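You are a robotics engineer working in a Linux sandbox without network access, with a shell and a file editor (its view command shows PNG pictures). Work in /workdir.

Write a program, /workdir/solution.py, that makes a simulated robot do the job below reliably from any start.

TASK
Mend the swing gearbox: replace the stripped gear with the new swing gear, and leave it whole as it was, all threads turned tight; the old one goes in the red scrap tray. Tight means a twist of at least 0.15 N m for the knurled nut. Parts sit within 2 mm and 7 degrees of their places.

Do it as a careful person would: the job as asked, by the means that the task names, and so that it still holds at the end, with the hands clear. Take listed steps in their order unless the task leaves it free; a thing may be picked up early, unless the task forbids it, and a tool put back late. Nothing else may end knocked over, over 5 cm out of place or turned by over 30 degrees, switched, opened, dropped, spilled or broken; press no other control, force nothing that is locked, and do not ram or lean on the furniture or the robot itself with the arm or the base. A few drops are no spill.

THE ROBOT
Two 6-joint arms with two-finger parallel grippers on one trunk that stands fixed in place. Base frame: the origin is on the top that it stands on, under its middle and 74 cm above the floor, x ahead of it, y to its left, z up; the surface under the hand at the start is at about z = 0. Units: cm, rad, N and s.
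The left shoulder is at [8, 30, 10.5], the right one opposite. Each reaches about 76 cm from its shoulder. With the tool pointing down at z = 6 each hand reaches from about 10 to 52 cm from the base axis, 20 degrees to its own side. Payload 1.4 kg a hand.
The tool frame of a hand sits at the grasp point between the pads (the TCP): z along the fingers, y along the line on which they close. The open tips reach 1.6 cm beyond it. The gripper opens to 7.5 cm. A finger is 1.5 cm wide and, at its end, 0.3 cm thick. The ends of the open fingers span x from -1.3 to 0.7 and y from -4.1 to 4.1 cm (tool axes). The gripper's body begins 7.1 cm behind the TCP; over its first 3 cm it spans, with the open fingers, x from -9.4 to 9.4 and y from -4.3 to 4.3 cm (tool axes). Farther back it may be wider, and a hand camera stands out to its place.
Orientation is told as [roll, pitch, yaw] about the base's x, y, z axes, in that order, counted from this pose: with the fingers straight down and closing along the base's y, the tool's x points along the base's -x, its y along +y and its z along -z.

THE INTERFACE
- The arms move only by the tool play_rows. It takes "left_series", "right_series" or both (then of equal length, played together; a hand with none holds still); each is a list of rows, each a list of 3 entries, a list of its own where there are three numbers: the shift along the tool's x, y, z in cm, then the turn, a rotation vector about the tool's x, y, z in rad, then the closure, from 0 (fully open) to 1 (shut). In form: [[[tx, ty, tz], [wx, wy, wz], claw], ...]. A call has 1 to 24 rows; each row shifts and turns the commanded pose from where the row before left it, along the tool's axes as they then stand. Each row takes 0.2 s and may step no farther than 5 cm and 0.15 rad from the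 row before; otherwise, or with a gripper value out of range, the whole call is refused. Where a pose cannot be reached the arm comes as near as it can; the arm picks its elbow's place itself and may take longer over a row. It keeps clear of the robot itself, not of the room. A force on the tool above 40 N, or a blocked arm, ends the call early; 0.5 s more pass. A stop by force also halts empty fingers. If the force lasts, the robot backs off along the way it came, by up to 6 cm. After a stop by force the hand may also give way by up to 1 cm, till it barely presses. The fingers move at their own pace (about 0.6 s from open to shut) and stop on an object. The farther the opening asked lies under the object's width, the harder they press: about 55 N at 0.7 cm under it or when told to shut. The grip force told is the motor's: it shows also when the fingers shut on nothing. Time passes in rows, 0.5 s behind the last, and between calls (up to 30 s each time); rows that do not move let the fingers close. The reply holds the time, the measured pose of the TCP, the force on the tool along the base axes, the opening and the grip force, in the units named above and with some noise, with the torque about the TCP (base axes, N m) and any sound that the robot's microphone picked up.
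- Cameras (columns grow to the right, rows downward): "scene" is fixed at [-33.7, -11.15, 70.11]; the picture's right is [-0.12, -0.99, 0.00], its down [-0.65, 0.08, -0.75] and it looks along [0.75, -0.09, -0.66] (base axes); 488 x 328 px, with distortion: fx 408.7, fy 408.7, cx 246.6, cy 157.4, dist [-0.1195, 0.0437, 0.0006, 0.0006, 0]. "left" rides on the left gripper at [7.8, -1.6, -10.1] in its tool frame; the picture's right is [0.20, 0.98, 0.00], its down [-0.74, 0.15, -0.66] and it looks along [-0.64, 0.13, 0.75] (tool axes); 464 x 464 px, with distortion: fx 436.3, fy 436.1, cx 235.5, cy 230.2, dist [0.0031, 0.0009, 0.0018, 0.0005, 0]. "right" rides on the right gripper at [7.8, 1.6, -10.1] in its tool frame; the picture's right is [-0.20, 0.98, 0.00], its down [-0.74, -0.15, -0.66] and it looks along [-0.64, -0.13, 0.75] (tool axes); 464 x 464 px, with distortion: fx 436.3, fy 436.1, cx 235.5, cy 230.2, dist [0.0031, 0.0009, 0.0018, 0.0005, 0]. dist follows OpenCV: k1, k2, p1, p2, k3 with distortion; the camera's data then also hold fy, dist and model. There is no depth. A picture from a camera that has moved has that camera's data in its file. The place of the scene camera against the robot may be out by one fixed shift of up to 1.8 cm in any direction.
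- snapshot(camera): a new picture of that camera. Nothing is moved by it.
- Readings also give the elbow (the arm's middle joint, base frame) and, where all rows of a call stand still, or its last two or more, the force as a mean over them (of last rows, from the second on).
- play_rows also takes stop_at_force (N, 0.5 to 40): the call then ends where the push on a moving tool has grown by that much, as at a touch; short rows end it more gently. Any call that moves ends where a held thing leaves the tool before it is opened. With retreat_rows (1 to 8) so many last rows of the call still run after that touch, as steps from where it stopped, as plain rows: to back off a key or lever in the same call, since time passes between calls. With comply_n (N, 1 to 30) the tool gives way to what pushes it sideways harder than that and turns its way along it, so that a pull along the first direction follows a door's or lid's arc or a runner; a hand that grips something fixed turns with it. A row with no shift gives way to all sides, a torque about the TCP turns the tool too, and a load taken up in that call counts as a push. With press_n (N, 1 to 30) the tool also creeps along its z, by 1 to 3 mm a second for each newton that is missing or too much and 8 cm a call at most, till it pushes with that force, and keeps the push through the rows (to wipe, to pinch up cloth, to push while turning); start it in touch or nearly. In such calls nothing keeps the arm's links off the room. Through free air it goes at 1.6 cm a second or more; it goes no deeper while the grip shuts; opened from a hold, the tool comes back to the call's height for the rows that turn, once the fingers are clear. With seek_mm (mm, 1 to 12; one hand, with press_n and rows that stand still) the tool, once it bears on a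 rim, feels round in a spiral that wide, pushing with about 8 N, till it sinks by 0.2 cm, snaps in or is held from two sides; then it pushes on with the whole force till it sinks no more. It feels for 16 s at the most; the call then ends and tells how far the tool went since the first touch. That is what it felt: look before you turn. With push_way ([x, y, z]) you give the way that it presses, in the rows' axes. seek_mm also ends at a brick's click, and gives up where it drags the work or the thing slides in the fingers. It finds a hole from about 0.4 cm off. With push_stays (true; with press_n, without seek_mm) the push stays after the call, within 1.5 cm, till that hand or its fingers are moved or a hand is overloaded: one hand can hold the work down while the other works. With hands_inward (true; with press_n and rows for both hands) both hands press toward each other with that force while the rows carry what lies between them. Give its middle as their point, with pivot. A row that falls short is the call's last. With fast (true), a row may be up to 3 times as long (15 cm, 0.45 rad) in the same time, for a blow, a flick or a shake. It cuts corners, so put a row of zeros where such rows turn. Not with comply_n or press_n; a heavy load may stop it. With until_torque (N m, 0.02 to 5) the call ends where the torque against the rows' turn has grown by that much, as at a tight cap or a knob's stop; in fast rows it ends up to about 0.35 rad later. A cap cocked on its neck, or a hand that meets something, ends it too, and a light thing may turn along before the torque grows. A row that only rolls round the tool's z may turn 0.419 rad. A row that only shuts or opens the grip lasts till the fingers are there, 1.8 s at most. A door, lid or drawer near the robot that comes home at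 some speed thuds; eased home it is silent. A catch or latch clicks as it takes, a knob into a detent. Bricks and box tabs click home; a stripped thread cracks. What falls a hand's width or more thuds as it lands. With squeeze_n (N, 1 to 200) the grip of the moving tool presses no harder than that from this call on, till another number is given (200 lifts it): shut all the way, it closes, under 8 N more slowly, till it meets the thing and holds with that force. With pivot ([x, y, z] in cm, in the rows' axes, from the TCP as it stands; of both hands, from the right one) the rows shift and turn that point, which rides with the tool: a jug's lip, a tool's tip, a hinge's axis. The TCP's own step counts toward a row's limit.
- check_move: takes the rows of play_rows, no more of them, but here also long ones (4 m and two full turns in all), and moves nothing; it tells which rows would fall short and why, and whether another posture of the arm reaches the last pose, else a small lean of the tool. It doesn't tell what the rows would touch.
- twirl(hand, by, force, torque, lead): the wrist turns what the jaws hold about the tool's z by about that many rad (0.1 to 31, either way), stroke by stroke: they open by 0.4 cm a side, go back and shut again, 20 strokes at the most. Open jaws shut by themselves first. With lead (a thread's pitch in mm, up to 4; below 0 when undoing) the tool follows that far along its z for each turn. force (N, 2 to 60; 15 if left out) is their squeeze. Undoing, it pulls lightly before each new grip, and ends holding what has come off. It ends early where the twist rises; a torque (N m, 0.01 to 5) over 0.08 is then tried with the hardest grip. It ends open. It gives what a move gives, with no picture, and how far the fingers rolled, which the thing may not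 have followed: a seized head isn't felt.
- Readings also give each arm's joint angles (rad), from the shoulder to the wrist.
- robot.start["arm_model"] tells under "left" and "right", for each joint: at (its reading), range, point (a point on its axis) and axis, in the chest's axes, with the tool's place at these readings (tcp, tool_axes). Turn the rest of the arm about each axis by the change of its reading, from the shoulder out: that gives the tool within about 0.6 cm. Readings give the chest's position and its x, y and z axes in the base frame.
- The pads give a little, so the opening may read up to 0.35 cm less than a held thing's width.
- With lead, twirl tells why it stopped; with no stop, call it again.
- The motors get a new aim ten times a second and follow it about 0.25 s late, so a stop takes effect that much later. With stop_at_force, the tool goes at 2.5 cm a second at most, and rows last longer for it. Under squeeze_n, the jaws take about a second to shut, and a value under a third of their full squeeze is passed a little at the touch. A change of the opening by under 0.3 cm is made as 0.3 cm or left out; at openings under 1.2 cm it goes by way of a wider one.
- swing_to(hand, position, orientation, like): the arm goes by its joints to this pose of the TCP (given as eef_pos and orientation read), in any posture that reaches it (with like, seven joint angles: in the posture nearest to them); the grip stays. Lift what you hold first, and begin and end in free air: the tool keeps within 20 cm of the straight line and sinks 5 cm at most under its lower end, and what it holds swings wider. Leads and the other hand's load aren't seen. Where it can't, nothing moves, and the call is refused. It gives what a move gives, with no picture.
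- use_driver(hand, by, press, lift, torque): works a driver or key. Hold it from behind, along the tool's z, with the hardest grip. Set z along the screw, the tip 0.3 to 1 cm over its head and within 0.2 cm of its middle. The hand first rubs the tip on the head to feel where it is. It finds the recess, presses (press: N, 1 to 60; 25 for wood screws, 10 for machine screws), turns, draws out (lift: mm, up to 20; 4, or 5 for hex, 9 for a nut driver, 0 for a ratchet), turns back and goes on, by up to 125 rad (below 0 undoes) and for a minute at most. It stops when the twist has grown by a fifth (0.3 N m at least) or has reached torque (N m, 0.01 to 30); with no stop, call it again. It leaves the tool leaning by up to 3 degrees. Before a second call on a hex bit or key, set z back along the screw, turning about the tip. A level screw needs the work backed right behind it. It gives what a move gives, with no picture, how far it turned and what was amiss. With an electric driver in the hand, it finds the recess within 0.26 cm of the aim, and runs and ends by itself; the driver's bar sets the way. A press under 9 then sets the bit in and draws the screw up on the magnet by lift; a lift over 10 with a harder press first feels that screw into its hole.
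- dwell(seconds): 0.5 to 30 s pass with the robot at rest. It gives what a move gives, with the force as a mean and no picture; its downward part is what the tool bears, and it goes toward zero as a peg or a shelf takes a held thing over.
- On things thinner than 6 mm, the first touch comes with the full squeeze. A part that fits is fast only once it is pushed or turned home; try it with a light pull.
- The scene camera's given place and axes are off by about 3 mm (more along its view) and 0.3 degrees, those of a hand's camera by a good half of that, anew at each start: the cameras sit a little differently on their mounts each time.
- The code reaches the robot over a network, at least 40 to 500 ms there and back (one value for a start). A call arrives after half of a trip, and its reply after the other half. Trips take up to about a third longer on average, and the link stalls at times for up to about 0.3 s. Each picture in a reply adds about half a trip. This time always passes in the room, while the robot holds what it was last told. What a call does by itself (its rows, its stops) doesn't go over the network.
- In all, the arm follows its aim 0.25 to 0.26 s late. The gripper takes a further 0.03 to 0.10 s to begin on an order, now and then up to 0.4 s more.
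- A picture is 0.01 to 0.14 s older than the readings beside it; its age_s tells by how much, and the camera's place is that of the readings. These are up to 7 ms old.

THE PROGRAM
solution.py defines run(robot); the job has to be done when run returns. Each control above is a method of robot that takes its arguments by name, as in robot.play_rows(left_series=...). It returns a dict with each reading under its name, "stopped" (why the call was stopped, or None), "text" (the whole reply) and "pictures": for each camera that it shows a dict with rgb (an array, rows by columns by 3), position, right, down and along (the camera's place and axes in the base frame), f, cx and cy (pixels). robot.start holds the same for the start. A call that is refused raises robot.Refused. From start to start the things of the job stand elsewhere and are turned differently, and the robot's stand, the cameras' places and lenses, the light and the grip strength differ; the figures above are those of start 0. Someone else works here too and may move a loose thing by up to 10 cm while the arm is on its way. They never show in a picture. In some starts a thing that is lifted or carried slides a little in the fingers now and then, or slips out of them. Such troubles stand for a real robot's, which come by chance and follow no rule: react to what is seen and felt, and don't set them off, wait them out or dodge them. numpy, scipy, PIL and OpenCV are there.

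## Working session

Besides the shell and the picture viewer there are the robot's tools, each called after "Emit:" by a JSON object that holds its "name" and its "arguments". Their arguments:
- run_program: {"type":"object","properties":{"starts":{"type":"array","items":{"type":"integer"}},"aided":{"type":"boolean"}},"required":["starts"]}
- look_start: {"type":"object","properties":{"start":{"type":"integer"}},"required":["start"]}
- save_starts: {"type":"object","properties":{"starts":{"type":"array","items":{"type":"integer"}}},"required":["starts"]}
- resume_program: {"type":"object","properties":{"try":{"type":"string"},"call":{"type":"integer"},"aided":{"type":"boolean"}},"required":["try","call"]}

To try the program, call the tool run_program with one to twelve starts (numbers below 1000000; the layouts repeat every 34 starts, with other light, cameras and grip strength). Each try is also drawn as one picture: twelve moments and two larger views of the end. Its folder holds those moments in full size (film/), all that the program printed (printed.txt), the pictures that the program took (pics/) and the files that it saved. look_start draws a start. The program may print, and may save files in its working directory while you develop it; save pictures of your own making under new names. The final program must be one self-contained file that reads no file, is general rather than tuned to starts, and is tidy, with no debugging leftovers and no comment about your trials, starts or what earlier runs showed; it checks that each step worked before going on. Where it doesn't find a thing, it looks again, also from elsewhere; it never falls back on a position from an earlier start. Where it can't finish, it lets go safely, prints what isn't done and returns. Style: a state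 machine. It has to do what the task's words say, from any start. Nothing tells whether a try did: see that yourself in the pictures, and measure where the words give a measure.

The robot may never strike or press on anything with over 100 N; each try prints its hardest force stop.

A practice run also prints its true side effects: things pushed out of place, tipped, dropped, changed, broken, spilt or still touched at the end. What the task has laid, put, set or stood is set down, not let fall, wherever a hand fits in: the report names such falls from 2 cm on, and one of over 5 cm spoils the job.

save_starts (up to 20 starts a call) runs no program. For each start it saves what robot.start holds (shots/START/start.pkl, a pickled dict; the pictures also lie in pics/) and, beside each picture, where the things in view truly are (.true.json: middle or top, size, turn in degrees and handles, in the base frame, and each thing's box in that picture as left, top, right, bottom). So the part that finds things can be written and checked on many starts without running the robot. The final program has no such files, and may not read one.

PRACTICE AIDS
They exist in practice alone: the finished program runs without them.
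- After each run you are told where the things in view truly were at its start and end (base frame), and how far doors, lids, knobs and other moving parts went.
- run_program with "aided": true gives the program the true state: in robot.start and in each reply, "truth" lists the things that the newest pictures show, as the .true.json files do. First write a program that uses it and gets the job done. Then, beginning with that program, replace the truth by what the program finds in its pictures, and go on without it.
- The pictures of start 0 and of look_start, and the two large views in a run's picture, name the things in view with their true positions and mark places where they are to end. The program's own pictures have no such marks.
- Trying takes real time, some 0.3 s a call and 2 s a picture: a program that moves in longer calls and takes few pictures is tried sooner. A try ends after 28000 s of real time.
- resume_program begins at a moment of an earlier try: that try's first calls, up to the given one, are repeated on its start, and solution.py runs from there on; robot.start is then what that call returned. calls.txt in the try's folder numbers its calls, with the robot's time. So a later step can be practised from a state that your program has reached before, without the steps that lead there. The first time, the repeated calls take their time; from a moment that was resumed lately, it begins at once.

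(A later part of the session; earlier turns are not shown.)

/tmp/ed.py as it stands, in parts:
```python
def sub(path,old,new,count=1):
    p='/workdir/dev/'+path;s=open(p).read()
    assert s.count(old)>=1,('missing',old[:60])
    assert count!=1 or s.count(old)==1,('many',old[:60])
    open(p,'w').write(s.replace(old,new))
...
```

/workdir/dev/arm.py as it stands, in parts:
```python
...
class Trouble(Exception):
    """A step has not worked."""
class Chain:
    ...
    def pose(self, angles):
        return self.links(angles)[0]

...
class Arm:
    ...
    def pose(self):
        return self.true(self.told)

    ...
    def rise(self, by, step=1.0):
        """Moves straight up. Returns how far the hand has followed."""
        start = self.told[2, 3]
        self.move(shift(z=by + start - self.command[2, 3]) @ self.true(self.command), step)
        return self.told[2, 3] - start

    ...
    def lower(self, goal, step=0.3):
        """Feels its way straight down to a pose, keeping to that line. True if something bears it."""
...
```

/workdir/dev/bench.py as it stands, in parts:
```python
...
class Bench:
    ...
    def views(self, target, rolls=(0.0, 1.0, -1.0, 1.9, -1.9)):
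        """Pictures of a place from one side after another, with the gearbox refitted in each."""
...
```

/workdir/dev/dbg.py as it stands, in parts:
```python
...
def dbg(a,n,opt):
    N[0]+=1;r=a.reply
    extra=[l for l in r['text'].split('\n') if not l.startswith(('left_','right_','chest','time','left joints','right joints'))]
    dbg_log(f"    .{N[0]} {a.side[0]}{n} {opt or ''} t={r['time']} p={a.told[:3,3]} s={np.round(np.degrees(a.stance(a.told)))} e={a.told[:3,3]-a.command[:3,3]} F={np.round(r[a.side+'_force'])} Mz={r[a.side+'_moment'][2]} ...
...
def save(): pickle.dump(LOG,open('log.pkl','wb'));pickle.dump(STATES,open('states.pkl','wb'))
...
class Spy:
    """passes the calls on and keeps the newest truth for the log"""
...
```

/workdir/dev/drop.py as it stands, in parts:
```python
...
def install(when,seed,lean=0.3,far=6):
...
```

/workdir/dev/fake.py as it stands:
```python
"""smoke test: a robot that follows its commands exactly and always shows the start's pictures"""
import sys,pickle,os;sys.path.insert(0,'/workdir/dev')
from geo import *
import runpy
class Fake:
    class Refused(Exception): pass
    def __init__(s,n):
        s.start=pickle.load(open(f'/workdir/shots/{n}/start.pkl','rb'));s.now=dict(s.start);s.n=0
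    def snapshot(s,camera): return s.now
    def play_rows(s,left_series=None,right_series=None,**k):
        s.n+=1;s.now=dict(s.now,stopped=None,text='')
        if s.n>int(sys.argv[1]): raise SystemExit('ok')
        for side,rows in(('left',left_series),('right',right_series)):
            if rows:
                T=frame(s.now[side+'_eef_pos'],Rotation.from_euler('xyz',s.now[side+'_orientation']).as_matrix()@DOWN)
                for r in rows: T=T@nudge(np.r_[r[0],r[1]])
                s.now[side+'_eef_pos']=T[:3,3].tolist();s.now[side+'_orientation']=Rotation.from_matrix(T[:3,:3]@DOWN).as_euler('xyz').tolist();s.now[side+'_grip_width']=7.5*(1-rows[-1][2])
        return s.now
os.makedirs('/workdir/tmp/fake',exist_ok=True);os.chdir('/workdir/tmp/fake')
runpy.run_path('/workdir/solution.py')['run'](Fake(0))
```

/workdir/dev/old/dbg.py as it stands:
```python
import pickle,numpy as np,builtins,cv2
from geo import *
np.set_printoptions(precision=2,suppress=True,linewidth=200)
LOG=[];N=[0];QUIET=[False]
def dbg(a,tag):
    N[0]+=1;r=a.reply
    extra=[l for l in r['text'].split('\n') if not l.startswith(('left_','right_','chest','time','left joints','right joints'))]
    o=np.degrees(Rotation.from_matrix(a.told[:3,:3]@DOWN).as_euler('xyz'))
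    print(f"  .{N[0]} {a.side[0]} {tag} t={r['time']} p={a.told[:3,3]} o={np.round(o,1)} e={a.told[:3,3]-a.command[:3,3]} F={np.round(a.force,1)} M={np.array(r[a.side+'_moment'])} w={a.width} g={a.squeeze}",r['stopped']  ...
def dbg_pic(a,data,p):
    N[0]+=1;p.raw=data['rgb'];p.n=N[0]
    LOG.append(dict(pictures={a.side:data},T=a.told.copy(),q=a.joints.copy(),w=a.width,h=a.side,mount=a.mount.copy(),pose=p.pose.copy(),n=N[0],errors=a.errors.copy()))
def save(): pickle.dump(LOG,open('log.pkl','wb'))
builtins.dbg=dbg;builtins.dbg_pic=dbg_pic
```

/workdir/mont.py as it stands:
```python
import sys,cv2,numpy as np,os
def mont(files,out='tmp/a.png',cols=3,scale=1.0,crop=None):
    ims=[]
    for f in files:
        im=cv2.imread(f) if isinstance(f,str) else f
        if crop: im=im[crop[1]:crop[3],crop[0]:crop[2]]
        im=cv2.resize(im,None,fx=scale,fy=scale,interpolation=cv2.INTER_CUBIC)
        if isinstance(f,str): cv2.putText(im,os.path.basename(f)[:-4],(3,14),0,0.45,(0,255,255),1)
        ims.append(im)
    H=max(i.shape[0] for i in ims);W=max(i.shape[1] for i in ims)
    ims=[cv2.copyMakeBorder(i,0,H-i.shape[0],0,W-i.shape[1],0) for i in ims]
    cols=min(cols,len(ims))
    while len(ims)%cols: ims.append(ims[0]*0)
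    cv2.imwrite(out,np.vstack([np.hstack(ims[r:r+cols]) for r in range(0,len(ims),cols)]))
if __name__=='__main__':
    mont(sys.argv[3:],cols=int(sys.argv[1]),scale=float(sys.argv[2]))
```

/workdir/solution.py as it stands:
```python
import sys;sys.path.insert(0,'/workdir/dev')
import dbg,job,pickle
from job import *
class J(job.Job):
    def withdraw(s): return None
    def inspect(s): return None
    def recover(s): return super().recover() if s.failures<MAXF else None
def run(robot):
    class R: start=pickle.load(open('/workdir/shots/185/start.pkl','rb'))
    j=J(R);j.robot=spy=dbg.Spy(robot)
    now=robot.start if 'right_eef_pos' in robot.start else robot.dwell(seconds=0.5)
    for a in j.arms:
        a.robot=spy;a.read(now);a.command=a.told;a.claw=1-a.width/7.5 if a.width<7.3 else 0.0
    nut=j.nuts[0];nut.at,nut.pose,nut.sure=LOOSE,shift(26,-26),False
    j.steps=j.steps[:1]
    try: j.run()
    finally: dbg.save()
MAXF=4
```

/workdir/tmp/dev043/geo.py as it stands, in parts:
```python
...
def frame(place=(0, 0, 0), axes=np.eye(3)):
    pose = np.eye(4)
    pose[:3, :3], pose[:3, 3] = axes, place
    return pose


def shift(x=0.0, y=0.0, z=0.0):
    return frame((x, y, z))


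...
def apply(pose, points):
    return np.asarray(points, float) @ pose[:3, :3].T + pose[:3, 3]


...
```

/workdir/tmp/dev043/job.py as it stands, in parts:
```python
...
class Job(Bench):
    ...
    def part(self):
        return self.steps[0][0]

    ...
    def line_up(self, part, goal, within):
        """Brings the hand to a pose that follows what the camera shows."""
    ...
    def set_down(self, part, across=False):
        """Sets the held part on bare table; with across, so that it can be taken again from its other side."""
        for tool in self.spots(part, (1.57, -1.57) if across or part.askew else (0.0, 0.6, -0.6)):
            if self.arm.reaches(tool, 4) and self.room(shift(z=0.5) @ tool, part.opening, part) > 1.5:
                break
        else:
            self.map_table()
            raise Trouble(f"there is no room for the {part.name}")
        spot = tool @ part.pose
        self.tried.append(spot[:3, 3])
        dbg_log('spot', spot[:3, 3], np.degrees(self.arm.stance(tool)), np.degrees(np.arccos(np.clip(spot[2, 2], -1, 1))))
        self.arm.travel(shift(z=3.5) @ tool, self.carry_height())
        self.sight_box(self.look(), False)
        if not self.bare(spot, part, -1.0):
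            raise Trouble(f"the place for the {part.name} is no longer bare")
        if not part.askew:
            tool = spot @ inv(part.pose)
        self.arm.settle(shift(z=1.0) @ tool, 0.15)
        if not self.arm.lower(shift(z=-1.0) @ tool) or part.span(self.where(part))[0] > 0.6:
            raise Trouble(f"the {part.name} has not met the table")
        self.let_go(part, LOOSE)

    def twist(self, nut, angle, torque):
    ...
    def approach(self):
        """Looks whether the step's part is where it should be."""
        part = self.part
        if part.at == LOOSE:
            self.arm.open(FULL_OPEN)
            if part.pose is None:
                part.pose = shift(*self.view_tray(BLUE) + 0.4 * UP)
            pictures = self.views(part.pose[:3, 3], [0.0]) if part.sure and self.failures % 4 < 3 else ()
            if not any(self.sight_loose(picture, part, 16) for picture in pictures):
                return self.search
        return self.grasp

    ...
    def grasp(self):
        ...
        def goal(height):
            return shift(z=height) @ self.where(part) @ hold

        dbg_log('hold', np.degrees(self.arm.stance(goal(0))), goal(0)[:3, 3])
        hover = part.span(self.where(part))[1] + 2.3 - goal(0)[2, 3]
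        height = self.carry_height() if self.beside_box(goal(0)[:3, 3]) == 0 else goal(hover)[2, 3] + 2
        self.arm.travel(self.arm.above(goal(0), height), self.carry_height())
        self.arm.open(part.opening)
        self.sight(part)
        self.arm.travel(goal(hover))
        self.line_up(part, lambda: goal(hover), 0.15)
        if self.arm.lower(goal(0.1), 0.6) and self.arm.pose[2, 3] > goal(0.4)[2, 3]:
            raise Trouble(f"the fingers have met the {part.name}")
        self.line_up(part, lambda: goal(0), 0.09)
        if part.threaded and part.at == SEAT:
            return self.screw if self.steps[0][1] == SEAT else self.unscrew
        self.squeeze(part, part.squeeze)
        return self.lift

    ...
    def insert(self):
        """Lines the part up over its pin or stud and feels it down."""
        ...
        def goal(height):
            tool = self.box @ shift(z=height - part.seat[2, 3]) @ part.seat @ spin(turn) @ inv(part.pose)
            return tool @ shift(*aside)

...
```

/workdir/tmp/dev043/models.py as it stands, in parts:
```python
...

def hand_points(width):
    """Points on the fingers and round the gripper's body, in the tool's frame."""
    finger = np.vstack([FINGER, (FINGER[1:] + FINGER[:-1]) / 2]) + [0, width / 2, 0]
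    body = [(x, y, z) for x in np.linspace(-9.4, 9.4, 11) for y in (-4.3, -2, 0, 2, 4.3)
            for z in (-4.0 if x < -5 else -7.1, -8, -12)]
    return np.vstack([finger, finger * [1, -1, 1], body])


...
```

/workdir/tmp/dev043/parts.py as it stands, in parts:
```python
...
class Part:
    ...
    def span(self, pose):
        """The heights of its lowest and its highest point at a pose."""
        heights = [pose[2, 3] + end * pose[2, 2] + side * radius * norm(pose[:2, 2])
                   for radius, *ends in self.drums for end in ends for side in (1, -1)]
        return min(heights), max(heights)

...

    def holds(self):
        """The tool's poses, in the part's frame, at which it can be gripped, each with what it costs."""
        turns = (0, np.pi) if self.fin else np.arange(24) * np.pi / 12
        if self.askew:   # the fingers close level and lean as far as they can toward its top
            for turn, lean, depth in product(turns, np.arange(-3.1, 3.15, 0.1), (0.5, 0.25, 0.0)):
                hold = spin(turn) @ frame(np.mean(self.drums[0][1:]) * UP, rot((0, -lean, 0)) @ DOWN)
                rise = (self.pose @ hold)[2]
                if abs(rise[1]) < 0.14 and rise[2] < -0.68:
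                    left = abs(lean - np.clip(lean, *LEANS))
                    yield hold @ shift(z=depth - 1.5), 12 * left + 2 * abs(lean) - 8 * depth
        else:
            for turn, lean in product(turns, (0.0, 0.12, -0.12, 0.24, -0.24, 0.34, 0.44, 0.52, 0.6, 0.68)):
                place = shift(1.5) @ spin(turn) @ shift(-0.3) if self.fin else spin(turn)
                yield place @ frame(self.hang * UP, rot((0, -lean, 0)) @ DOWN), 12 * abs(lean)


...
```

```bash
cd /workdir && python3 - <<'E'
import sys;sys.path.insert(0,'dev')
from ed import *
sub('models.py','''def hand_points(width):''','''def fingertips(width):
    """The corners of the fingers' ends, in the tool's frame."""
    return np.array([(x, side * (width / 2 + 0.3), 1.6) for x in (-0.8, 0.7) for side in (1, -1)])


def hand_points(width):''')
sub('models.py','np.vstack([finger, finger * [1, -1, 1], body])','np.vstack([finger, finger * [1, -1, 1], fingertips(width), body])')
sub('parts.py','''    def holds(self):''','''    def cleared(self, hold):
        """The hold, raised till the fingertips are clear of what the part lies on."""
        sunk = self.span(self.pose)[0] + 0.15 - apply(self.pose @ hold, fingertips(self.opening))[:, 2].min()
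        return shift(*self.pose[2, :3] * max(sunk, 0.0)) @ hold

    def holds(self):''')
sub('parts.py','yield hold @ shift(z=depth - 1.5), 12','yield self.cleared(hold @ shift(z=depth - 1.5)), 12')
sub('parts.py','yield place @ frame(self.hang * UP, rot((0, -lean, 0)) @ DOWN), 12 * abs(lean)','yield self.cleared(place @ frame(self.hang * UP, rot((0, -lean, 0)) @ DOWN)), 12 * abs(lean)')
sub('job.py','''        if self.arm.lower(goal(0.1), 0.6) and self.arm.pose[2, 3] > goal(0.4)[2, 3]:
            raise Trouble(f"the fingers have met the {part.name}")
        self.line_up(part, lambda: goal(0), 0.09)
''','''        short = self.arm.pose[2, 3] - goal(-0.1)[2, 3] if self.arm.lower(goal(0.1), 0.6) else 0.0
        if short > 0.5:
            raise Trouble(f"the fingers are held up over the {part.name}")
        self.line_up(part, lambda: goal(short), 0.09)
''')
sub('job.py','''            raise Trouble(f"the {part.name} has not met the table")
''','''            raise Trouble(f"the {part.name} has not met the table")
        self.arm.rise(-0.1)   # the fingertips are not to scrape as they open
''')
sub('job.py','''            pictures = self.views(part.pose[:3, 3], [0.0]) if part.sure and self.failures % 4 < 3 else ()''','''            pictures = self.views(part.pose[:3, 3], (0.0, 1.0, -1.0)) if part.sure and self.failures % 4 < 3 else ()''')
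E
sed -i 's/^MAXF=4/MAXF=9/' tmp/e_185.py; cp tmp/e_185.py solution.py
```

```text
(no output)
```

Emit:
{"name": "resume_program", "arguments": {"try": "044_start185", "call": 139, "aided": true}}

```text
start 185: the program ran to its end; ended at 597 s after 225 calls; force stops 0; side effects: none; picture: runs/050_start185/film.png
truly, at the start (base frame, cm): swing gear case middle [27.7, -18.3, 3.8], turned -86.0 degrees; new swing gear middle [19.6, 4.9, 1.5], turned -25.0 degrees; gearbox cover middle [24.9, -18.5, 6.5], turned -86.0 degrees; knurled nut middle [24.5, -12.9, 7.0], turned -86.0 degrees; scrap top [52.4, -25.2, 0.4], turned -43.0 degrees; red scrap tray middle [52.4, -25.2, 1.2], turned -43.0 degrees; blue spares tray middle [19.6, 4.9, 0.6], turned -25.0 degrees; gearbox leaflet middle [55.3, 6.9, 13.3], turned -54.0 degrees
truly, at the end (base frame, cm): swing gear case middle [27.7, -18.3, 3.8], turned -87.0 degrees; new swing gear middle [19.6, 4.9, 1.5], turned -25.0 degrees; gearbox cover middle [24.9, -18.5, 6.5], turned -87.0 degrees; knurled nut middle [24.6, -5.9, 0.7], turned -42.0 degrees; blue spares tray middle [19.6, 4.9, 0.6], turned -25.0 degrees; gearbox leaflet middle [55.3, 6.9, 13.3], turned -54.0 degrees; red scrap tray middle [52.4, -25.2, 1.2], turned -43.0 degrees
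put_aside: the first nut is yet to be seen standing
put_aside: the first nut is yet to be seen standing
```

```bash
cd /workdir && awk '/== search/,0' runs/050_start185/log.txt | grep -v "^    \.\|box \|sync" | cut -c1-150 | head -70; cat dev/show.py | head -30
```

```text
== search first nut (call 25, t=236.2)
  #27-37 find first nut 0.51 311 [ 27.28 -30.52   0.21] 14 
  #27-37 find first nut 0.43 323 [ 27.43 -30.42   0.89] 47 
  #27-37 find first nut 0.41 323 [ 27.56 -30.55   0.64] 37 
  #27-37 find first nut 0.66 446 [ 27.32 -30.61   0.62] 179 
  #39-49 find first nut 0.67 308 [ 27.33 -30.64   0.09] 2 
  #39-49 find first nut 0.65 448 [ 27.32 -30.63   0.61] 178 
FOUND [ 27.32 -30.63   0.61] 177.91655782369662
== grasp first nut (call 49, t=302.1)
hold [  1.21 -30.96  -2.84] [ 27.83 -30.61   1.87]
  #52 first nut table 0.79 [ 27.11 -30.65   1.31] [-0.5 -2.1] -180
  #55 first nut table 0.78 [ 27.11 -30.65   1.31] [-0.6 -2.4] -180
line_up [-0.01 -0.01  0.04] [0.17 0.33 0.13]
  #67 first nut table 0.78 [ 27.09 -30.66   1.32] [-0.4 -3. ] -180
line_up [ 0.03 -0.01 -0.07] [ 0.65 -0.43  0.29]
== lift first nut (call 68, t=331.3)
== deliver first nut (call 69, t=332.5)
  #70 first nut hand 0.79 [-0.   -0.07  0.83] [-30.   -0.8] -0
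== put_aside first nut (call 70, t=332.5)
spot [ 32.   -34.     1.46] [91.5  -0.26 42.98] 105.47870941586068
  #72 first nut hand 0.49 [ 0.03 -0.06  0.86] [-29.9  -0.8] -0
TROUBLE the first nut is yet to be seen standing
== recover first nut (call 82, t=349.0)
== approach first nut (call 89, t=358.6)
== search first nut (call 90, t=359.9)
  #92-102 find first nut 0.42 310 [ 32.53 -33.63   0.62] 6 
  #92-102 find first nut 0.54 388 [ 32.42 -33.48   1.05] 89 
  #92-102 find first nut 0.70 388 [ 32.37 -34.05   1.  ] 92 
  #92-102 find first nut 0.69 389 [ 32.36 -34.05   1.04] 92 
  #104-114 find first nut 0.45 309 [ 32.44 -33.67   0.61] 7 
  #104-114 find first nut 0.42 325 [ 32.52 -33.89   0.49] 48 
  #104-114 find first nut 0.71 390 [ 32.38 -33.98   1.  ] 91 
  #104-114 find first nut 0.55 395 [ 32.43 -33.43   1.04] 90 
  #104-114 find first nut 0.70 390 [ 32.41 -33.99   0.87] 91 
FOUND [ 32.38 -33.98   1.  ] 91.26444508889476
== grasp first nut (call 114, t=423.7)
hold [-90.22   0.17 -33.97] [ 32.47 -33.17   1.82]
  #117 first nut table 0.75 [ 32.12 -34.94   1.06] [ 7.  56.9] -57
  #121 first nut table 0.70 [ 32.13 -35.     1.07] [ 7.3 56.8] -43
line_up [ 0.03  0.07 -0.03] [0.27 0.03 0.2 ]
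  #133 first nut table 0.74 [ 32.1  -34.92   1.1 ] [ 6.8 56.9] 60
line_up [ 0.08 -0.06 -0.05] [-0.31  1.   -0.4 ]
  #137 first nut table 0.78 [ 32.15 -34.89   1.11] [ 7.  56.9] 66
line_up [-0.09 -0.02  0.02] [0.07 0.08 0.06]
  #141 first nut table 0.79 [ 32.15 -34.9    1.13] [ 7.2 56.8] 71
line_up [-0.01  0.02 -0.02] [0.1  0.49 0.29]
== lift first nut (call 142, t=456.6)
== deliver first nut (call 143, t=457.8)
  #144 first nut hand 0.74 [-0.86 -0.04  1.48] [48.   0.3] 0
== put_aside first nut (call 144, t=457.8)
spot [ 26.   -34.     0.29] [-89.9    0.27  29.79] 27.083732236320063
  #146 first nut hand 0.62 [-0.86 -0.04  1.48] [47.9  0.3] 0
TROUBLE the first nut is yet to be seen standing
== recover first nut (call 157, t=474.1)
== approach first nut (call 165, t=487.1)
== search first nut (call 166, t=488.6)
  #168-178 find first nut 0.69 310 [ 26.24 -34.07   0.49] 2 
  #168-178 find first nut 0.42 309 [ 26.13 -34.14   0.83] 27 
  #180-190 find first nut 0.76 310 [ 26.14 -34.02   0.62] 2 
  #180-190 find first nut 0.42 329 [ 26.39 -34.09   0.72] 51 
  #180-190 find first nut 0.45 450 [ 26.16 -34.01   1.14] 177 
FOUND [ 26.14 -34.02   0.62] 2.4055216601655753
== grasp first nut (call 190, t=553.2)
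hold [56.19 -1.38 -1.97] [ 26.18 -33.99   1.72]
  #194 first nut table 0.73 [ 26.14 -34.08  -0.08] [1.8 1.6] -0
  #197 first nut table 0.72 [ 26.21 -34.05  -0.08] [0.1 0. ] -0
line_up [-0.11 -0.05 -0.  ] [-0.05  0.03  0.11]
  #203 first nut table 0.75 [ 26.24 -33.95  -0.08] [0.1 0. ] -0
line_up [-0.03 -0.08 -0.01] [-0.13  0.01 -0.18]
  #209 first nut table 0.77 [ 26.21 -33.95  -0.08] [0.1 0. ] -0
"""python3 dev/show.py run_folder n1 n2 ... [-k scale] [-o] : logged pictures with their fits"""
import sys,pickle,glob
sys.path.insert(0,'/workdir/dev');sys.path.insert(0,'/workdir')
import dbg
from parts import *
from tool import overlay
from mont import mont
def recs(run): return {r['n']:r for r in pickle.load(open(glob.glob(f'/workdir/runs/{run}*/log.pkl')[0],'rb'))}
def pic(r):
    raw=cv2.imdecode(r['png'],1);p=Picture({**r['data'],'rgb':raw});p.raw=raw;p.pose=r['pose']
    p.screens=[b@r['mount'] for b in finger_bodies(r['w'])];return p
SH={'nut':nut_shape,'cover':cover_shape,'wheel':lambda:make_wheel().outline(),'gear':lambda:make_gear('',2.18).outline()}
if __name__=='__main__':
    a=sys.argv[1:];k=1;plain='-p' in a
    if plain: a.remove('-p')
    if '-k' in a: i=a.index('-k');k=int(a[i+1]);del a[i:i+2]
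    R=recs(a[0]);ims=[]
    for n in a[1:]:
        r=R[min(R,key=lambda m:abs(m-int(n)))];p=pic(r);items=[]
        for f in ([] if plain else r['fits']):
            if f[0]=='box':
                shut=any(q[0]=='cover' and q[1]==SEAT for q in f[2])
                items.append((Shape(stand_shape(),case_shape() if shut else open_case_shape()),f[1]))
            else: items.append((SH[f[0].split()[-1]](),f[1]))
        im=overlay(p,items,k);cv2.putText(im,f"{r['n']} {r['state']}",(3,14),0,0.45,(0,255,255),1);ims.append(im)
    mont(ims,out='/workdir/tmp/a.png',cols=3 if k==1 else 2)
```

```bash
cd /workdir; cat dev/drop.py tmp/e_batch.py dev/sum.py
```

```text
"""practice only: lets the held part fall in chosen steps (steps counted by how many are left)
when: {steps left: how far from the seat (cm), or None = round where it was picked}"""
import dbg,job,json
from job import *
def install(when,seed,lean=0.3,far=6):
    rng=np.random.default_rng(seed);plain=Job.deliver;done=set();search=Job.search
    def deliver(j):
        n=len(j.steps);a=j.arm
        if n not in when or n in done: return plain(j)
        done.add(n);j.look();r,l,s=a.stance(a.pose)
        aside=apply(spin(rng.uniform(0,7)),(rng.uniform(0,far) if when[n] is None else when[n],0,0))[:2]
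        middle=a.pose[:2,3] if when[n] is None else (j.box@j.part.seat)[:2,3]
        a.travel(a.reachable(np.r_[middle+aside,j.carry_height()],0.7*r,l+rng.uniform(0,lean),s),j.carry_height())
        a.open(j.part.opening+1.5);a.open(0.0);dbg_log('DROP',j.part.name,apply(inv(j.box),a.pose[:3,3]))
        raise Trouble('practice drop')
    def search_(j):
        try: return search(j)
        finally:
            key=j.part.name.split()[-1] if 'gear' not in j.part.name else j.part.name.split()[0]
            key={'stripped':'scrap'}.get(key,key)
            dbg_log('TRUE',*[(t['centre'],t.get('tilt'),'G',apply(inv(j.box),t['centre']).round(1).tolist()) for t in dbg.TRUTH[0] or [] if key in t['name'] and 'tray' not in t['name'] and 'centre' in t])
    search_.__name__='search';Job.deliver=deliver;Job.search=search_
import sys,os;sys.path.insert(0,'/workdir/dev')
import dbg,job,drop
PLAN={141:{10:1.5},146:{9:2.0},147:{8:1.5},150:{7:1.5},154:{6:2.0},166:{5:1.0},167:{4:3.0},168:{3:4.0},169:{2:2.0},170:{1:3.0}}
def run(robot):
    s=os.getcwd().split('start')[-1]
    s=int(s) if s.isdigit() else 141
    drop.install(PLAN.get(s,{}),s)
    try: job.run(dbg.Spy(robot))
    finally: dbg.save()
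"""python3 dev/sum.py NNN : one line of states a run, troubles and odd stops"""
import sys,glob,re
for d in sorted(glob.glob(f'/workdir/runs/{sys.argv[1]}*')):
    try: L=open(d+'/log.txt').read().split('\n')
    except Exception: print(d,'no log');continue
    st=[l for l in L if l.startswith('==')]
    print('##',d.split('/')[-1],st[-1][3:]);cur=''
    for l in L:
        if l.startswith('=='): cur=l[3:]
        if l.startswith(('TROUBLE','SLID','FOUND','TRUE','DROP')) or 'MOVED' in l and 'calibrate' not in cur: print('   ',cur,'|',l.strip()[:170])
        elif l.startswith('    .') and re.search(r'g=\S+ +\S',l) and 'until_torque' not in l: print('   ',cur,'|',l.split()[0],re.sub(r'.*g=\S+ +','',l)[:170])
```

```bash
cd /workdir && cat > tmp/e_batch.py <<'E'
import sys,os;sys.path.insert(0,'/workdir/dev')
import dbg,job,drop
A={10:None,9:0.7,2:None,1:2.5};B={10:2.5,9:None,2:1.0,1:None};C={5:None,4:None,3:None}
PLAN={195:A,196:B,197:A,198:B,199:A,200:B,201:A,202:B,203:C,204:C,205:C,206:C}
def run(robot):
    s=os.getcwd().split('start')[-1]
    s=int(s) if s.isdigit() else 195
    drop.install(PLAN.get(s,{}),s)
    try: job.run(dbg.Spy(robot))
    finally: dbg.save()
E
cp tmp/e_batch.py solution.py && timeout 500 python3 dev/fake.py 12 | tail -3
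```

```text
ok
```

Emit:
{"name": "run_program", "arguments": {"starts": [195,196,197,198,199,200,201,202,203,204,205,206], "aided": true}}

```text
start 195: the program ran to its end; ended at 2461 s after 1594 calls; force stops 0; side effects: none; picture: runs/051_start195/film.png
truly, at the start (base frame, cm): swing gear case middle [23.2, -8.7, 3.8], turned -76.0 degrees; new swing gear middle [32.4, 13.6, 1.5], turned -88.0 degrees; worm wheel middle [20.2, -8.0, 5.6], turned -76.0 degrees; gearbox cover middle [20.5, -9.4, 6.5], turned -76.0 degrees; knurled nut middle [19.1, -4.0, 7.0], turned -76.0 degrees; knurled nut middle [21.9, -14.8, 7.0], turned -76.0 degrees; scrap top [34.7, -32.6, 0.4], turned -93.0 degrees; red scrap tray middle [34.7, -32.6, 1.2], turned -93.0 degrees; blue spares tray middle [32.4, 13.6, 0.6], turned -88.0 degrees; gearbox leaflet middle [62.2, -6.8, 13.3], turned -92.0 degrees
truly, at the end (base frame, cm): swing gear case middle [23.2, -8.7, 3.8], turned -76.0 degrees; worm wheel middle [20.1, -8.1, 5.6], turned -76.0 degrees; gearbox cover middle [20.6, -9.4, 6.4], turned -76.0 degrees; knurled nut middle [19.1, -4.0, 7.0], turned -105.0 degrees; knurled nut middle [21.9, -14.8, 7.0], turned 14.0 degrees; stripped gear middle [35.2, -34.1, 1.5], turned -143.0 degrees; scrap top [34.6, -32.7, 0.4], turned -93.0 degrees; red scrap tray middle [34.6, -32.7, 1.2], turned -93.0 degrees; blue spares tray middle [32.4, 13.6, 0.6], turned -88.0 degrees
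deliver: practice drop
search: the first nut is not to be seen
grasp: the fingers are held up over the first nut
put_aside: the first nut is yet to be seen standing
deliver: practice drop
grasp: the new gear is not where it was
deliver: practice drop
put_aside: the second nut is yet to be seen standing
deliver: practice drop
grasp: the right hand is held up
grasp: the right hand is held up
grasp: the right hand is held up
grasp: the fingers are held up over the first nut
The gearbox is mended.

start 196: the program ran to its end; ended at 2384 s after 1604 calls; force stops 0; side effects: none; picture: runs/051_start196/film.png
truly, at the start (base frame, cm): swing gear case middle [31.7, -14.7, 3.8], turned -28.0 degrees; new swing gear middle [20.3, 3.7, 1.5], turned -72.0 degrees; worm wheel middle [29.2, -16.6, 5.6], turned -28.0 degrees; gearbox cover middle [30.4, -17.2, 6.5], turned -28.0 degrees; knurled nut middle [25.5, -14.6, 7.0], turned -28.0 degrees; knurled nut middle [35.4, -19.9, 7.0], turned -28.0 degrees; scrap top [54.0, -25.7, 0.4], turned -37.0 degrees; red scrap tray middle [54.0, -25.7, 1.2], turned -37.0 degrees; gearbox leaflet middle [56.4, 5.7, 13.3], turned -34.0 degrees; blue spares tray middle [20.3, 3.7, 0.6], turned -72.0 degrees
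truly, at the end (base frame, cm): swing gear case middle [31.7, -14.7, 3.8], turned -28.0 degrees; worm wheel middle [29.2, -16.5, 5.6], turned -28.0 degrees; gearbox cover middle [30.4, -17.3, 6.4], turned -28.0 degrees; knurled nut middle [25.5, -14.5, 7.0], turned -96.0 degrees; knurled nut middle [35.3, -19.8, 7.0], turned -87.0 degrees; stripped gear middle [55.7, -25.6, 1.5], turned -70.0 degrees; scrap top [54.0, -25.7, 0.4], turned -37.0 degrees; blue spares tray middle [20.3, 3.7, 0.6], turned -72.0 degrees; red scrap tray middle [54.0, -25.7, 1.2], turned -37.0 degrees
deliver: practice drop
put_aside: the first nut is yet to be seen standing
grasp: the first nut is not where it was
deliver: practice drop
put_aside: the second nut is yet to be seen standing
put_aside: the second nut is yet to be seen standing
deliver: practice drop
put_aside: the second nut is yet to be seen standing
deliver: practice drop
The gearbox is mended.

start 197: the program ran to its end; ended at 1612 s after 773 calls; force stops 0; side effects: none; picture: runs/051_start197/film.png
truly, at the start (base frame, cm): swing gear case middle [22.8, -8.2, 3.8], turned -111.0 degrees; new swing gear middle [32.7, 14.1, 1.5], turned -109.0 degrees; worm wheel middle [20.6, -5.9, 5.6], turned -111.0 degrees; gearbox cover middle [20.1, -7.2, 6.5], turned -111.0 degrees; knurled nut middle [22.1, -1.9, 7.0], turned -111.0 degrees; knurled nut middle [18.2, -12.4, 7.0], turned -111.0 degrees; scrap top [32.4, -30.8, 0.4], turned -67.0 degrees; red scrap tray middle [32.4, -30.8, 1.2], turned -67.0 degrees; blue spares tray middle [32.7, 14.1, 0.6], turned -109.0 degrees; gearbox leaflet middle [60.8, -8.2, 13.3], turned -98.0 degrees
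truly, at the end (base frame, cm): swing gear case middle [22.8, -8.2, 3.8], turned -110.0 degrees; new swing gear middle [32.7, 14.1, 1.5], turned -109.0 degrees; worm wheel middle [20.6, -5.9, 5.6], turned -110.0 degrees; gearbox cover middle [20.1, -7.2, 6.5], turned -110.0 degrees; knurled nut middle [6.7, -8.7, 0.7], turned 143.0 degrees; knurled nut middle [24.7, -22.6, 0.7], turned 87.0 degrees; scrap top [32.4, -30.8, 0.4], turned -67.0 degrees; red scrap tray middle [32.4, -30.8, 1.2], turned -67.0 degrees; blue spares tray middle [32.7, 14.1, 0.6], turned -109.0 degrees
deliver: practice drop
put_aside: the first nut is yet to be seen standing
put_aside: the first nut is yet to be seen standing
put_aside: the first nut is yet to be seen standing
deliver: practice drop
search: the second nut is not to be seen
search: the second nut is not to be seen
search: the second nut is not to be seen
Not done: the second nut is yet to be put on the table.
Not done: the cover is yet to be put on the table.
Not done: the worm wheel is yet to be put on the table.
Not done: the stripped gear is yet to be put in the scrap tray.
Not done: the new gear is yet to be put in its place.
Not done: the worm wheel is yet to be put in its place.
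Not done: the cover is yet to be put in its place.
Not done: the second nut is yet to be put in its place and turned tight.
Not done: the first nut is yet to be put in its place and turned tight.

start 198: the program ran to its end; ended at 648 s after 330 calls; force stops 0; side effects: none; picture: runs/051_start198/film.png
truly, at the start (base frame, cm): swing gear case middle [39.3, 18.6, 3.8], turned -161.0 degrees; new swing gear middle [56.2, 36.7, 1.5], turned -113.0 degrees; worm wheel middle [39.7, 21.7, 5.6], turned -161.0 degrees; gearbox cover middle [38.4, 21.2, 6.5], turned -161.0 degrees; knurled nut middle [43.7, 23.1, 7.0], turned -161.0 degrees; knurled nut middle [33.1, 19.4, 7.0], turned -161.0 degrees; scrap top [23.4, 3.1, 0.4], turned -114.0 degrees; blue spares tray middle [56.2, 36.7, 0.6], turned -113.0 degrees; red scrap tray middle [23.4, 3.1, 1.2], turned -114.0 degrees; gearbox leaflet middle [57.7, -2.3, 13.3], turned -134.0 degrees
truly, at the end (base frame, cm): swing gear case middle [39.3, 18.6, 3.8], turned -161.0 degrees; new swing gear middle [56.2, 36.7, 1.5], turned -113.0 degrees; worm wheel middle [39.7, 21.7, 5.6], turned -161.0 degrees; gearbox cover middle [38.4, 21.2, 6.5], turned -161.0 degrees; knurled nut middle [43.7, 23.1, 7.0], turned -161.0 degrees; knurled nut middle [39.0, 17.4, 2.0], turned -128.0 degrees; scrap top [23.4, 3.1, 0.4], turned -114.0 degrees; red scrap tray middle [23.4, 3.1, 1.2], turned -114.0 degrees; blue spares tray middle [56.2, 36.7, 0.6], turned -113.0 degrees
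deliver: practice drop
grasp: the first nut is out of reach
grasp: the first nut is out of reach
grasp: the first nut is out of reach
grasp: the first nut is out of reach
grasp: the first nut is out of reach
grasp: the first nut is out of reach
grasp: the first nut is out of reach
grasp: the first nut is out of reach
grasp: the first nut is out of reach
grasp: the first nut is out of reach
grasp: the first nut is out of reach
Not done: the first nut is yet to be put on the table.
Not done: the second nut is yet to be put on the table.
Not done: the cover is yet to be put on the table.
Not done: the worm wheel is yet to be put on the table.
Not done: the stripped gear is yet to be put in the scrap tray.
Not done: the new gear is yet to be put in its place.
Not done: the worm wheel is yet to be put in its place.
Not done: the cover is yet to be put in its place.
Not done: the second nut is yet to be put in its place and turned tight.
Not done: the first nut is yet to be put in its place and turned tight.

start 199: the program ran to its end; ended at 1300 s after 751 calls; force stops 0; side effects: none; picture: runs/051_start199/film.png
truly, at the start (base frame, cm): swing gear case middle [24.1, -0.2, 3.8], turned -53.0 degrees; new swing gear middle [12.9, 14.4, 1.5], turned -40.0 degrees; worm wheel middle [21.1, -0.8, 5.6], turned -53.0 degrees; gearbox cover middle [21.9, -1.9, 6.5], turned -53.0 degrees; knurled nut middle [18.5, 2.6, 7.0], turned -53.0 degrees; knurled nut middle [25.2, -6.4, 7.0], turned -53.0 degrees; scrap top [49.3, -18.4, 0.4], turned -69.0 degrees; red scrap tray middle [49.3, -18.4, 1.2], turned -69.0 degrees; blue spares tray middle [12.9, 14.4, 0.6], turned -40.0 degrees; gearbox leaflet middle [49.1, 13.4, 13.3], turned -53.0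 degrees
truly, at the end (base frame, cm): swing gear case middle [24.1, -0.2, 3.8], turned -53.0 degrees; new swing gear middle [12.9, 14.4, 1.5], turned -40.0 degrees; worm wheel middle [21.1, -0.8, 5.6], turned -53.0 degrees; gearbox cover middle [21.9, -1.9, 6.5], turned -53.0 degrees; knurled nut middle [13.2, 8.6, 1.1], turned -73.0 degrees; knurled nut middle [21.0, -15.0, 0.7], turned -121.0 degrees; blue spares tray middle [12.9, 14.4, 0.6], turned -40.0 degrees; gearbox leaflet middle [49.1, 13.4, 13.3], turned -53.0 degrees; red scrap tray middle [49.3, -18.4, 1.2], turned -69.0 degrees
deliver: practice drop
put_aside: the first nut is yet to be seen standing
put_aside: the first nut is yet to be seen standing
deliver: practice drop
grasp: the fingers are held up over the second nut
grasp: the fingers are held up over the second nut
grasp: the fingers are held up over the second nut
grasp: the fingers are held up over the second nut
grasp: the second nut is not where it was
grasp: the second nut is not where it was
grasp: the fingers are held up over the second nut
grasp: the fingers are held up over the second nut
grasp: the second nut is not where it was
grasp: the fingers are held up over the second nut
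grasp: the second nut is not where it was
Not done: the second nut is yet to be put on the table.
Not done: the cover is yet to be put on the table.
Not done: the worm wheel is yet to be put on the table.
Not done: the stripped gear is yet to be put in the scrap tray.
Not done: the new gear is yet to be put in its place.
Not done: the worm wheel is yet to be put in its place.
Not done: the cover is yet to be put in its place.
Not done: the second nut is yet to be put in its place and turned tight.
Not done: the first nut is yet to be put in its place and turned tight.
withdraw: the right arm was stopped: out of reach

start 200: the program ran to its end; ended at 1830 s after 1269 calls; force stops 0; side effects: none; picture: runs/051_start200/film.png
truly, at the start (base frame, cm): swing gear case middle [34.5, 19.9, 3.8], turned -115.0 degrees; new swing gear middle [56.8, 37.9, 1.5], turned -139.0 degrees; worm wheel middle [32.5, 22.3, 5.6], turned -115.0 degrees; gearbox cover middle [32.0, 21.0, 6.5], turned -115.0 degrees; knurled nut middle [34.3, 26.1, 7.0], turned -115.0 degrees; knurled nut middle [29.6, 16.0, 7.0], turned -115.0 degrees; scrap top [19.6, 2.4, 0.4], turned -137.0 degrees; blue spares tray middle [56.8, 37.9, 0.6], turned -139.0 degrees; gearbox leaflet middle [55.3, 0.2, 13.3], turned -143.0 degrees; red scrap tray middle [19.6, 2.4, 1.2], turned -137.0 degrees
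truly, at the end (base frame, cm): swing gear case middle [34.5, 19.9, 3.8], turned -115.0 degrees; worm wheel middle [32.5, 22.3, 5.6], turned -115.0 degrees; gearbox cover middle [31.9, 21.0, 6.4], turned -115.0 degrees; knurled nut middle [34.3, 26.1, 7.0], turned 102.0 degrees; knurled nut middle [29.6, 16.0, 7.0], turned -168.0 degrees; stripped gear middle [20.0, 1.9, 1.5], turned -170.0 degrees; scrap top [19.6, 2.4, 0.4], turned -137.0 degrees; red scrap tray middle [19.6, 2.4, 1.2], turned -137.0 degrees; blue spares tray middle [56.8, 37.9, 0.6], turned -139.0 degrees
deliver: practice drop
deliver: practice drop
deliver: practice drop
put_aside: the second nut is yet to be seen standing
deliver: practice drop
put_aside: the first nut is yet to be seen standing
The gearbox is mended.

start 201: the program ran to its end; ended at 2257 s after 1552 calls; force stops 0; side effects: none; picture: runs/051_start201/film.png
truly, at the start (base frame, cm): swing gear case middle [20.2, 6.7, 3.8], turned -117.0 degrees; new swing gear middle [27.8, 29.1, 1.5], turned -80.0 degrees; worm wheel middle [18.3, 9.2, 5.6], turned -117.0 degrees; gearbox cover middle [17.7, 8.0, 6.5], turned -117.0 degrees; knurled nut middle [20.3, 12.9, 7.0], turned -117.0 degrees; knurled nut middle [15.1, 3.0, 7.0], turned -117.0 degrees; blue spares tray middle [27.8, 29.1, 0.6], turned -80.0 degrees; red scrap tray middle [29.0, -15.1, 1.2], turned -105.0 degrees; gearbox leaflet middle [54.2, 7.7, 13.3], turned -100.0 degrees
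truly, at the end (base frame, cm): swing gear case middle [20.2, 6.7, 3.8], turned -117.0 degrees; worm wheel middle [18.3, 9.2, 5.6], turned -106.0 degrees; gearbox cover middle [17.6, 7.9, 6.4], turned -117.0 degrees; knurled nut middle [20.3, 12.9, 7.0], turned -143.0 degrees; knurled nut middle [15.1, 3.0, 7.0], turned 159.0 degrees; stripped gear middle [30.7, -14.5, 1.5], turned -127.0 degrees; blue spares tray middle [27.8, 29.1, 0.6], turned -80.0 degrees; red scrap tray middle [29.0, -15.2, 1.2], turned -105.0 degrees
deliver: practice drop
put_aside: the first nut is yet to be seen standing
put_aside: the first nut is yet to be seen standing
deliver: practice drop
put_aside: the second nut is yet to be seen standing
grasp: the new gear is not where it was
deliver: practice drop
put_aside: the second nut is yet to be seen standing
deliver: practice drop
put_aside: the first nut is yet to be seen standing
put_aside: the first nut is yet to be seen standing
The gearbox is mended.

start 202: the program ran to its end; ended at 1989 s after 1093 calls; force stops 0; side effects: none; picture: runs/051_start202/film.png
truly, at the start (base frame, cm): swing gear case middle [26.2, 17.0, 3.8], turned -128.0 degrees; new swing gear middle [33.5, 42.6, 1.5], turned -114.0 degrees; worm wheel middle [24.9, 19.8, 5.6], turned -128.0 degrees; gearbox cover middle [24.0, 18.7, 6.5], turned -128.0 degrees; knurled nut middle [27.5, 23.1, 7.0], turned -128.0 degrees; knurled nut middle [20.6, 14.3, 7.0], turned -128.0 degrees; scrap top [35.3, -10.0, 0.4], turned -75.0 degrees; blue spares tray middle [33.5, 42.6, 0.6], turned -114.0 degrees; red scrap tray middle [35.3, -10.0, 1.2], turned -75.0 degrees; gearbox leaflet middle [62.9, 18.0, 13.3], turned -86.0 degrees
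truly, at the end (base frame, cm): swing gear case middle [26.2, 16.9, 3.8], turned -128.0 degrees; worm wheel middle [24.9, 19.8, 5.6], turned -128.0 degrees; gearbox cover middle [24.0, 18.8, 6.5], turned -128.0 degrees; knurled nut middle [11.7, 32.2, 1.1], turned 56.0 degrees; knurled nut middle [29.0, 31.6, 0.7], turned 105.0 degrees; stripped gear middle [36.7, -10.3, 1.5], turned -160.0 degrees; scrap top [35.3, -10.0, 0.4], turned -75.0 degrees; blue spares tray middle [33.5, 42.6, 0.6], turned -114.0 degrees; red scrap tray middle [35.3, -10.0, 1.2], turned -75.0 degrees
deliver: practice drop
put_aside: the first nut is yet to be seen standing
deliver: practice drop
put_aside: the second nut is yet to be seen standing
deliver: practice drop
search: the second nut is not to be seen
search: the second nut is not to be seen
search: the second nut is not to be seen
Not done: the second nut is yet to be put in its place and turned tight.
Not done: the first nut is yet to be put in its place and turned tight.

start 203: the program ran to its end; ended at 1784 s after 1137 calls; force stops 0; side effects: none; picture: runs/051_start203/film.png
truly, at the start (base frame, cm): swing gear case middle [23.4, 19.6, 3.8], turned -81.0 degrees; new swing gear middle [26.3, 40.4, 1.5], turned -110.0 degrees; worm wheel middle [20.4, 20.5, 5.6], turned -81.0 degrees; gearbox cover middle [20.7, 19.1, 6.5], turned -81.0 degrees; knurled nut middle [19.8, 24.7, 7.0], turned -81.0 degrees; knurled nut middle [21.5, 13.6, 7.0], turned -81.0 degrees; scrap top [23.1, -7.5, 0.4], turned -76.0 degrees; blue spares tray middle [26.3, 40.4, 0.6], turned -110.0 degrees; gearbox leaflet middle [49.3, 16.8, 13.3], turned -79.0 degrees; red scrap tray middle [23.1, -7.5, 1.2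], turned -76.0 degrees
truly, at the end (base frame, cm): swing gear case middle [23.7, 20.0, 3.8], turned -84.0 degrees; worm wheel middle [20.8, 21.1, 5.6], turned -31.0 degrees; gearbox cover middle [20.9, 19.7, 6.4], turned -85.0 degrees; knurled nut middle [20.3, 25.3, 7.0], turned -111.0 degrees; knurled nut middle [21.4, 14.1, 7.0], turned -67.0 degrees; stripped gear middle [23.9, -7.6, 1.5], turned -140.0 degrees; blue spares tray middle [26.3, 40.4, 0.6], turned -110.0 degrees; red scrap tray middle [23.1, -7.5, 1.2], turned -76.0 degrees; gearbox leaflet middle [49.3, 16.8, 13.3], turned -79.0 degrees
deliver: practice drop
deliver: practice drop
put_aside: the worm wheel is yet to be seen standing
deliver: practice drop
The gearbox is mended.

start 204: the simulator could not run this start; take another

start 205: the program ran to its end; ended at 1750 s after 1140 calls; force stops 0; side effects: none; picture: runs/051_start205/film.png
truly, at the start (base frame, cm): swing gear case middle [24.3, 19.0, 3.8], turned -122.0 degrees; new swing gear middle [26.0, 43.3, 1.5], turned -83.0 degrees; worm wheel middle [22.7, 21.7, 5.6], turned -122.0 degrees; gearbox cover middle [22.0, 20.5, 6.5], turned -122.0 degrees; knurled nut middle [24.9, 25.2, 7.0], turned -122.0 degrees; knurled nut middle [19.0, 15.7, 7.0], turned -122.0 degrees; scrap top [28.5, -8.9, 0.4], turned -116.0 degrees; gearbox leaflet middle [56.1, 15.0, 13.3], turned -95.0 degrees; blue spares tray middle [26.0, 43.3, 0.6], turned -83.0 degrees; red scrap tray middle [28.5, -8.9, 1.2], turned -116.0 degrees
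truly, at the end (base frame, cm): swing gear case middle [24.3, 19.0, 3.8], turned -122.0 degrees; worm wheel middle [22.7, 21.6, 5.6], turned 101.0 degrees; gearbox cover middle [21.9, 20.4, 6.4], turned -122.0 degrees; knurled nut middle [24.9, 25.2, 7.0], turned -115.0 degrees; knurled nut middle [19.0, 15.7, 7.0], turned -76.0 degrees; stripped gear middle [29.6, -9.1, 1.5], turned -165.0 degrees; scrap top [28.5, -8.9, 0.4], turned -116.0 degrees; blue spares tray middle [26.0, 43.3, 0.6], turned -83.0 degrees; red scrap tray middle [28.5, -8.9, 1.2], turned -116.0 degrees
deliver: practice drop
put_aside: the new gear is yet to be seen standing
deliver: practice drop
deliver: practice drop
The gearbox is mended.

start 206: the program ran to its end; ended at 2073 s after 1209 calls; force stops 0; side effects: none; picture: runs/051_start206/film.png
truly, at the start (base frame, cm): swing gear case middle [28.5, -13.6, 3.8], turned -64.0 degrees; new swing gear middle [21.9, 8.2, 1.5], turned -51.0 degrees; gearbox cover middle [26.0, -14.9, 6.5], turned -64.0 degrees; knurled nut middle [23.5, -9.8, 7.0], turned -64.0 degrees; knurled nut middle [28.4, -19.9, 7.0], turned -64.0 degrees; scrap top [55.0, -27.7, 0.4], turned -52.0 degrees; red scrap tray middle [55.0, -27.7, 1.2], turned -52.0 degrees; blue spares tray middle [21.9, 8.2, 0.6], turned -51.0 degrees; gearbox leaflet middle [56.2, 8.0, 13.3], turned -53.0 degrees
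truly, at the end (base frame, cm): swing gear case middle [28.5, -13.6, 3.8], turned -64.0 degrees; gearbox cover middle [26.0, -14.9, 6.4], turned -64.0 degrees; knurled nut middle [23.5, -9.8, 7.0], turned -44.0 degrees; knurled nut middle [28.4, -19.9, 7.0], turned -2.0 degrees; stripped gear middle [56.9, -27.8, 1.5], turned -104.0 degrees; scrap top [55.0, -27.7, 0.4], turned -52.0 degrees; blue spares tray middle [21.9, 8.2, 0.6], turned -51.0 degrees; red scrap tray middle [55.0, -27.7, 1.2], turned -52.0 degrees; gearbox leaflet middle [56.2, 8.0, 13.3], turned -53.0 degrees
deliver: practice drop
deliver: practice drop
put_aside: the worm wheel is yet to be seen standing
put_aside: the worm wheel is yet to be seen standing
deliver: practice drop
The gearbox is mended.
```

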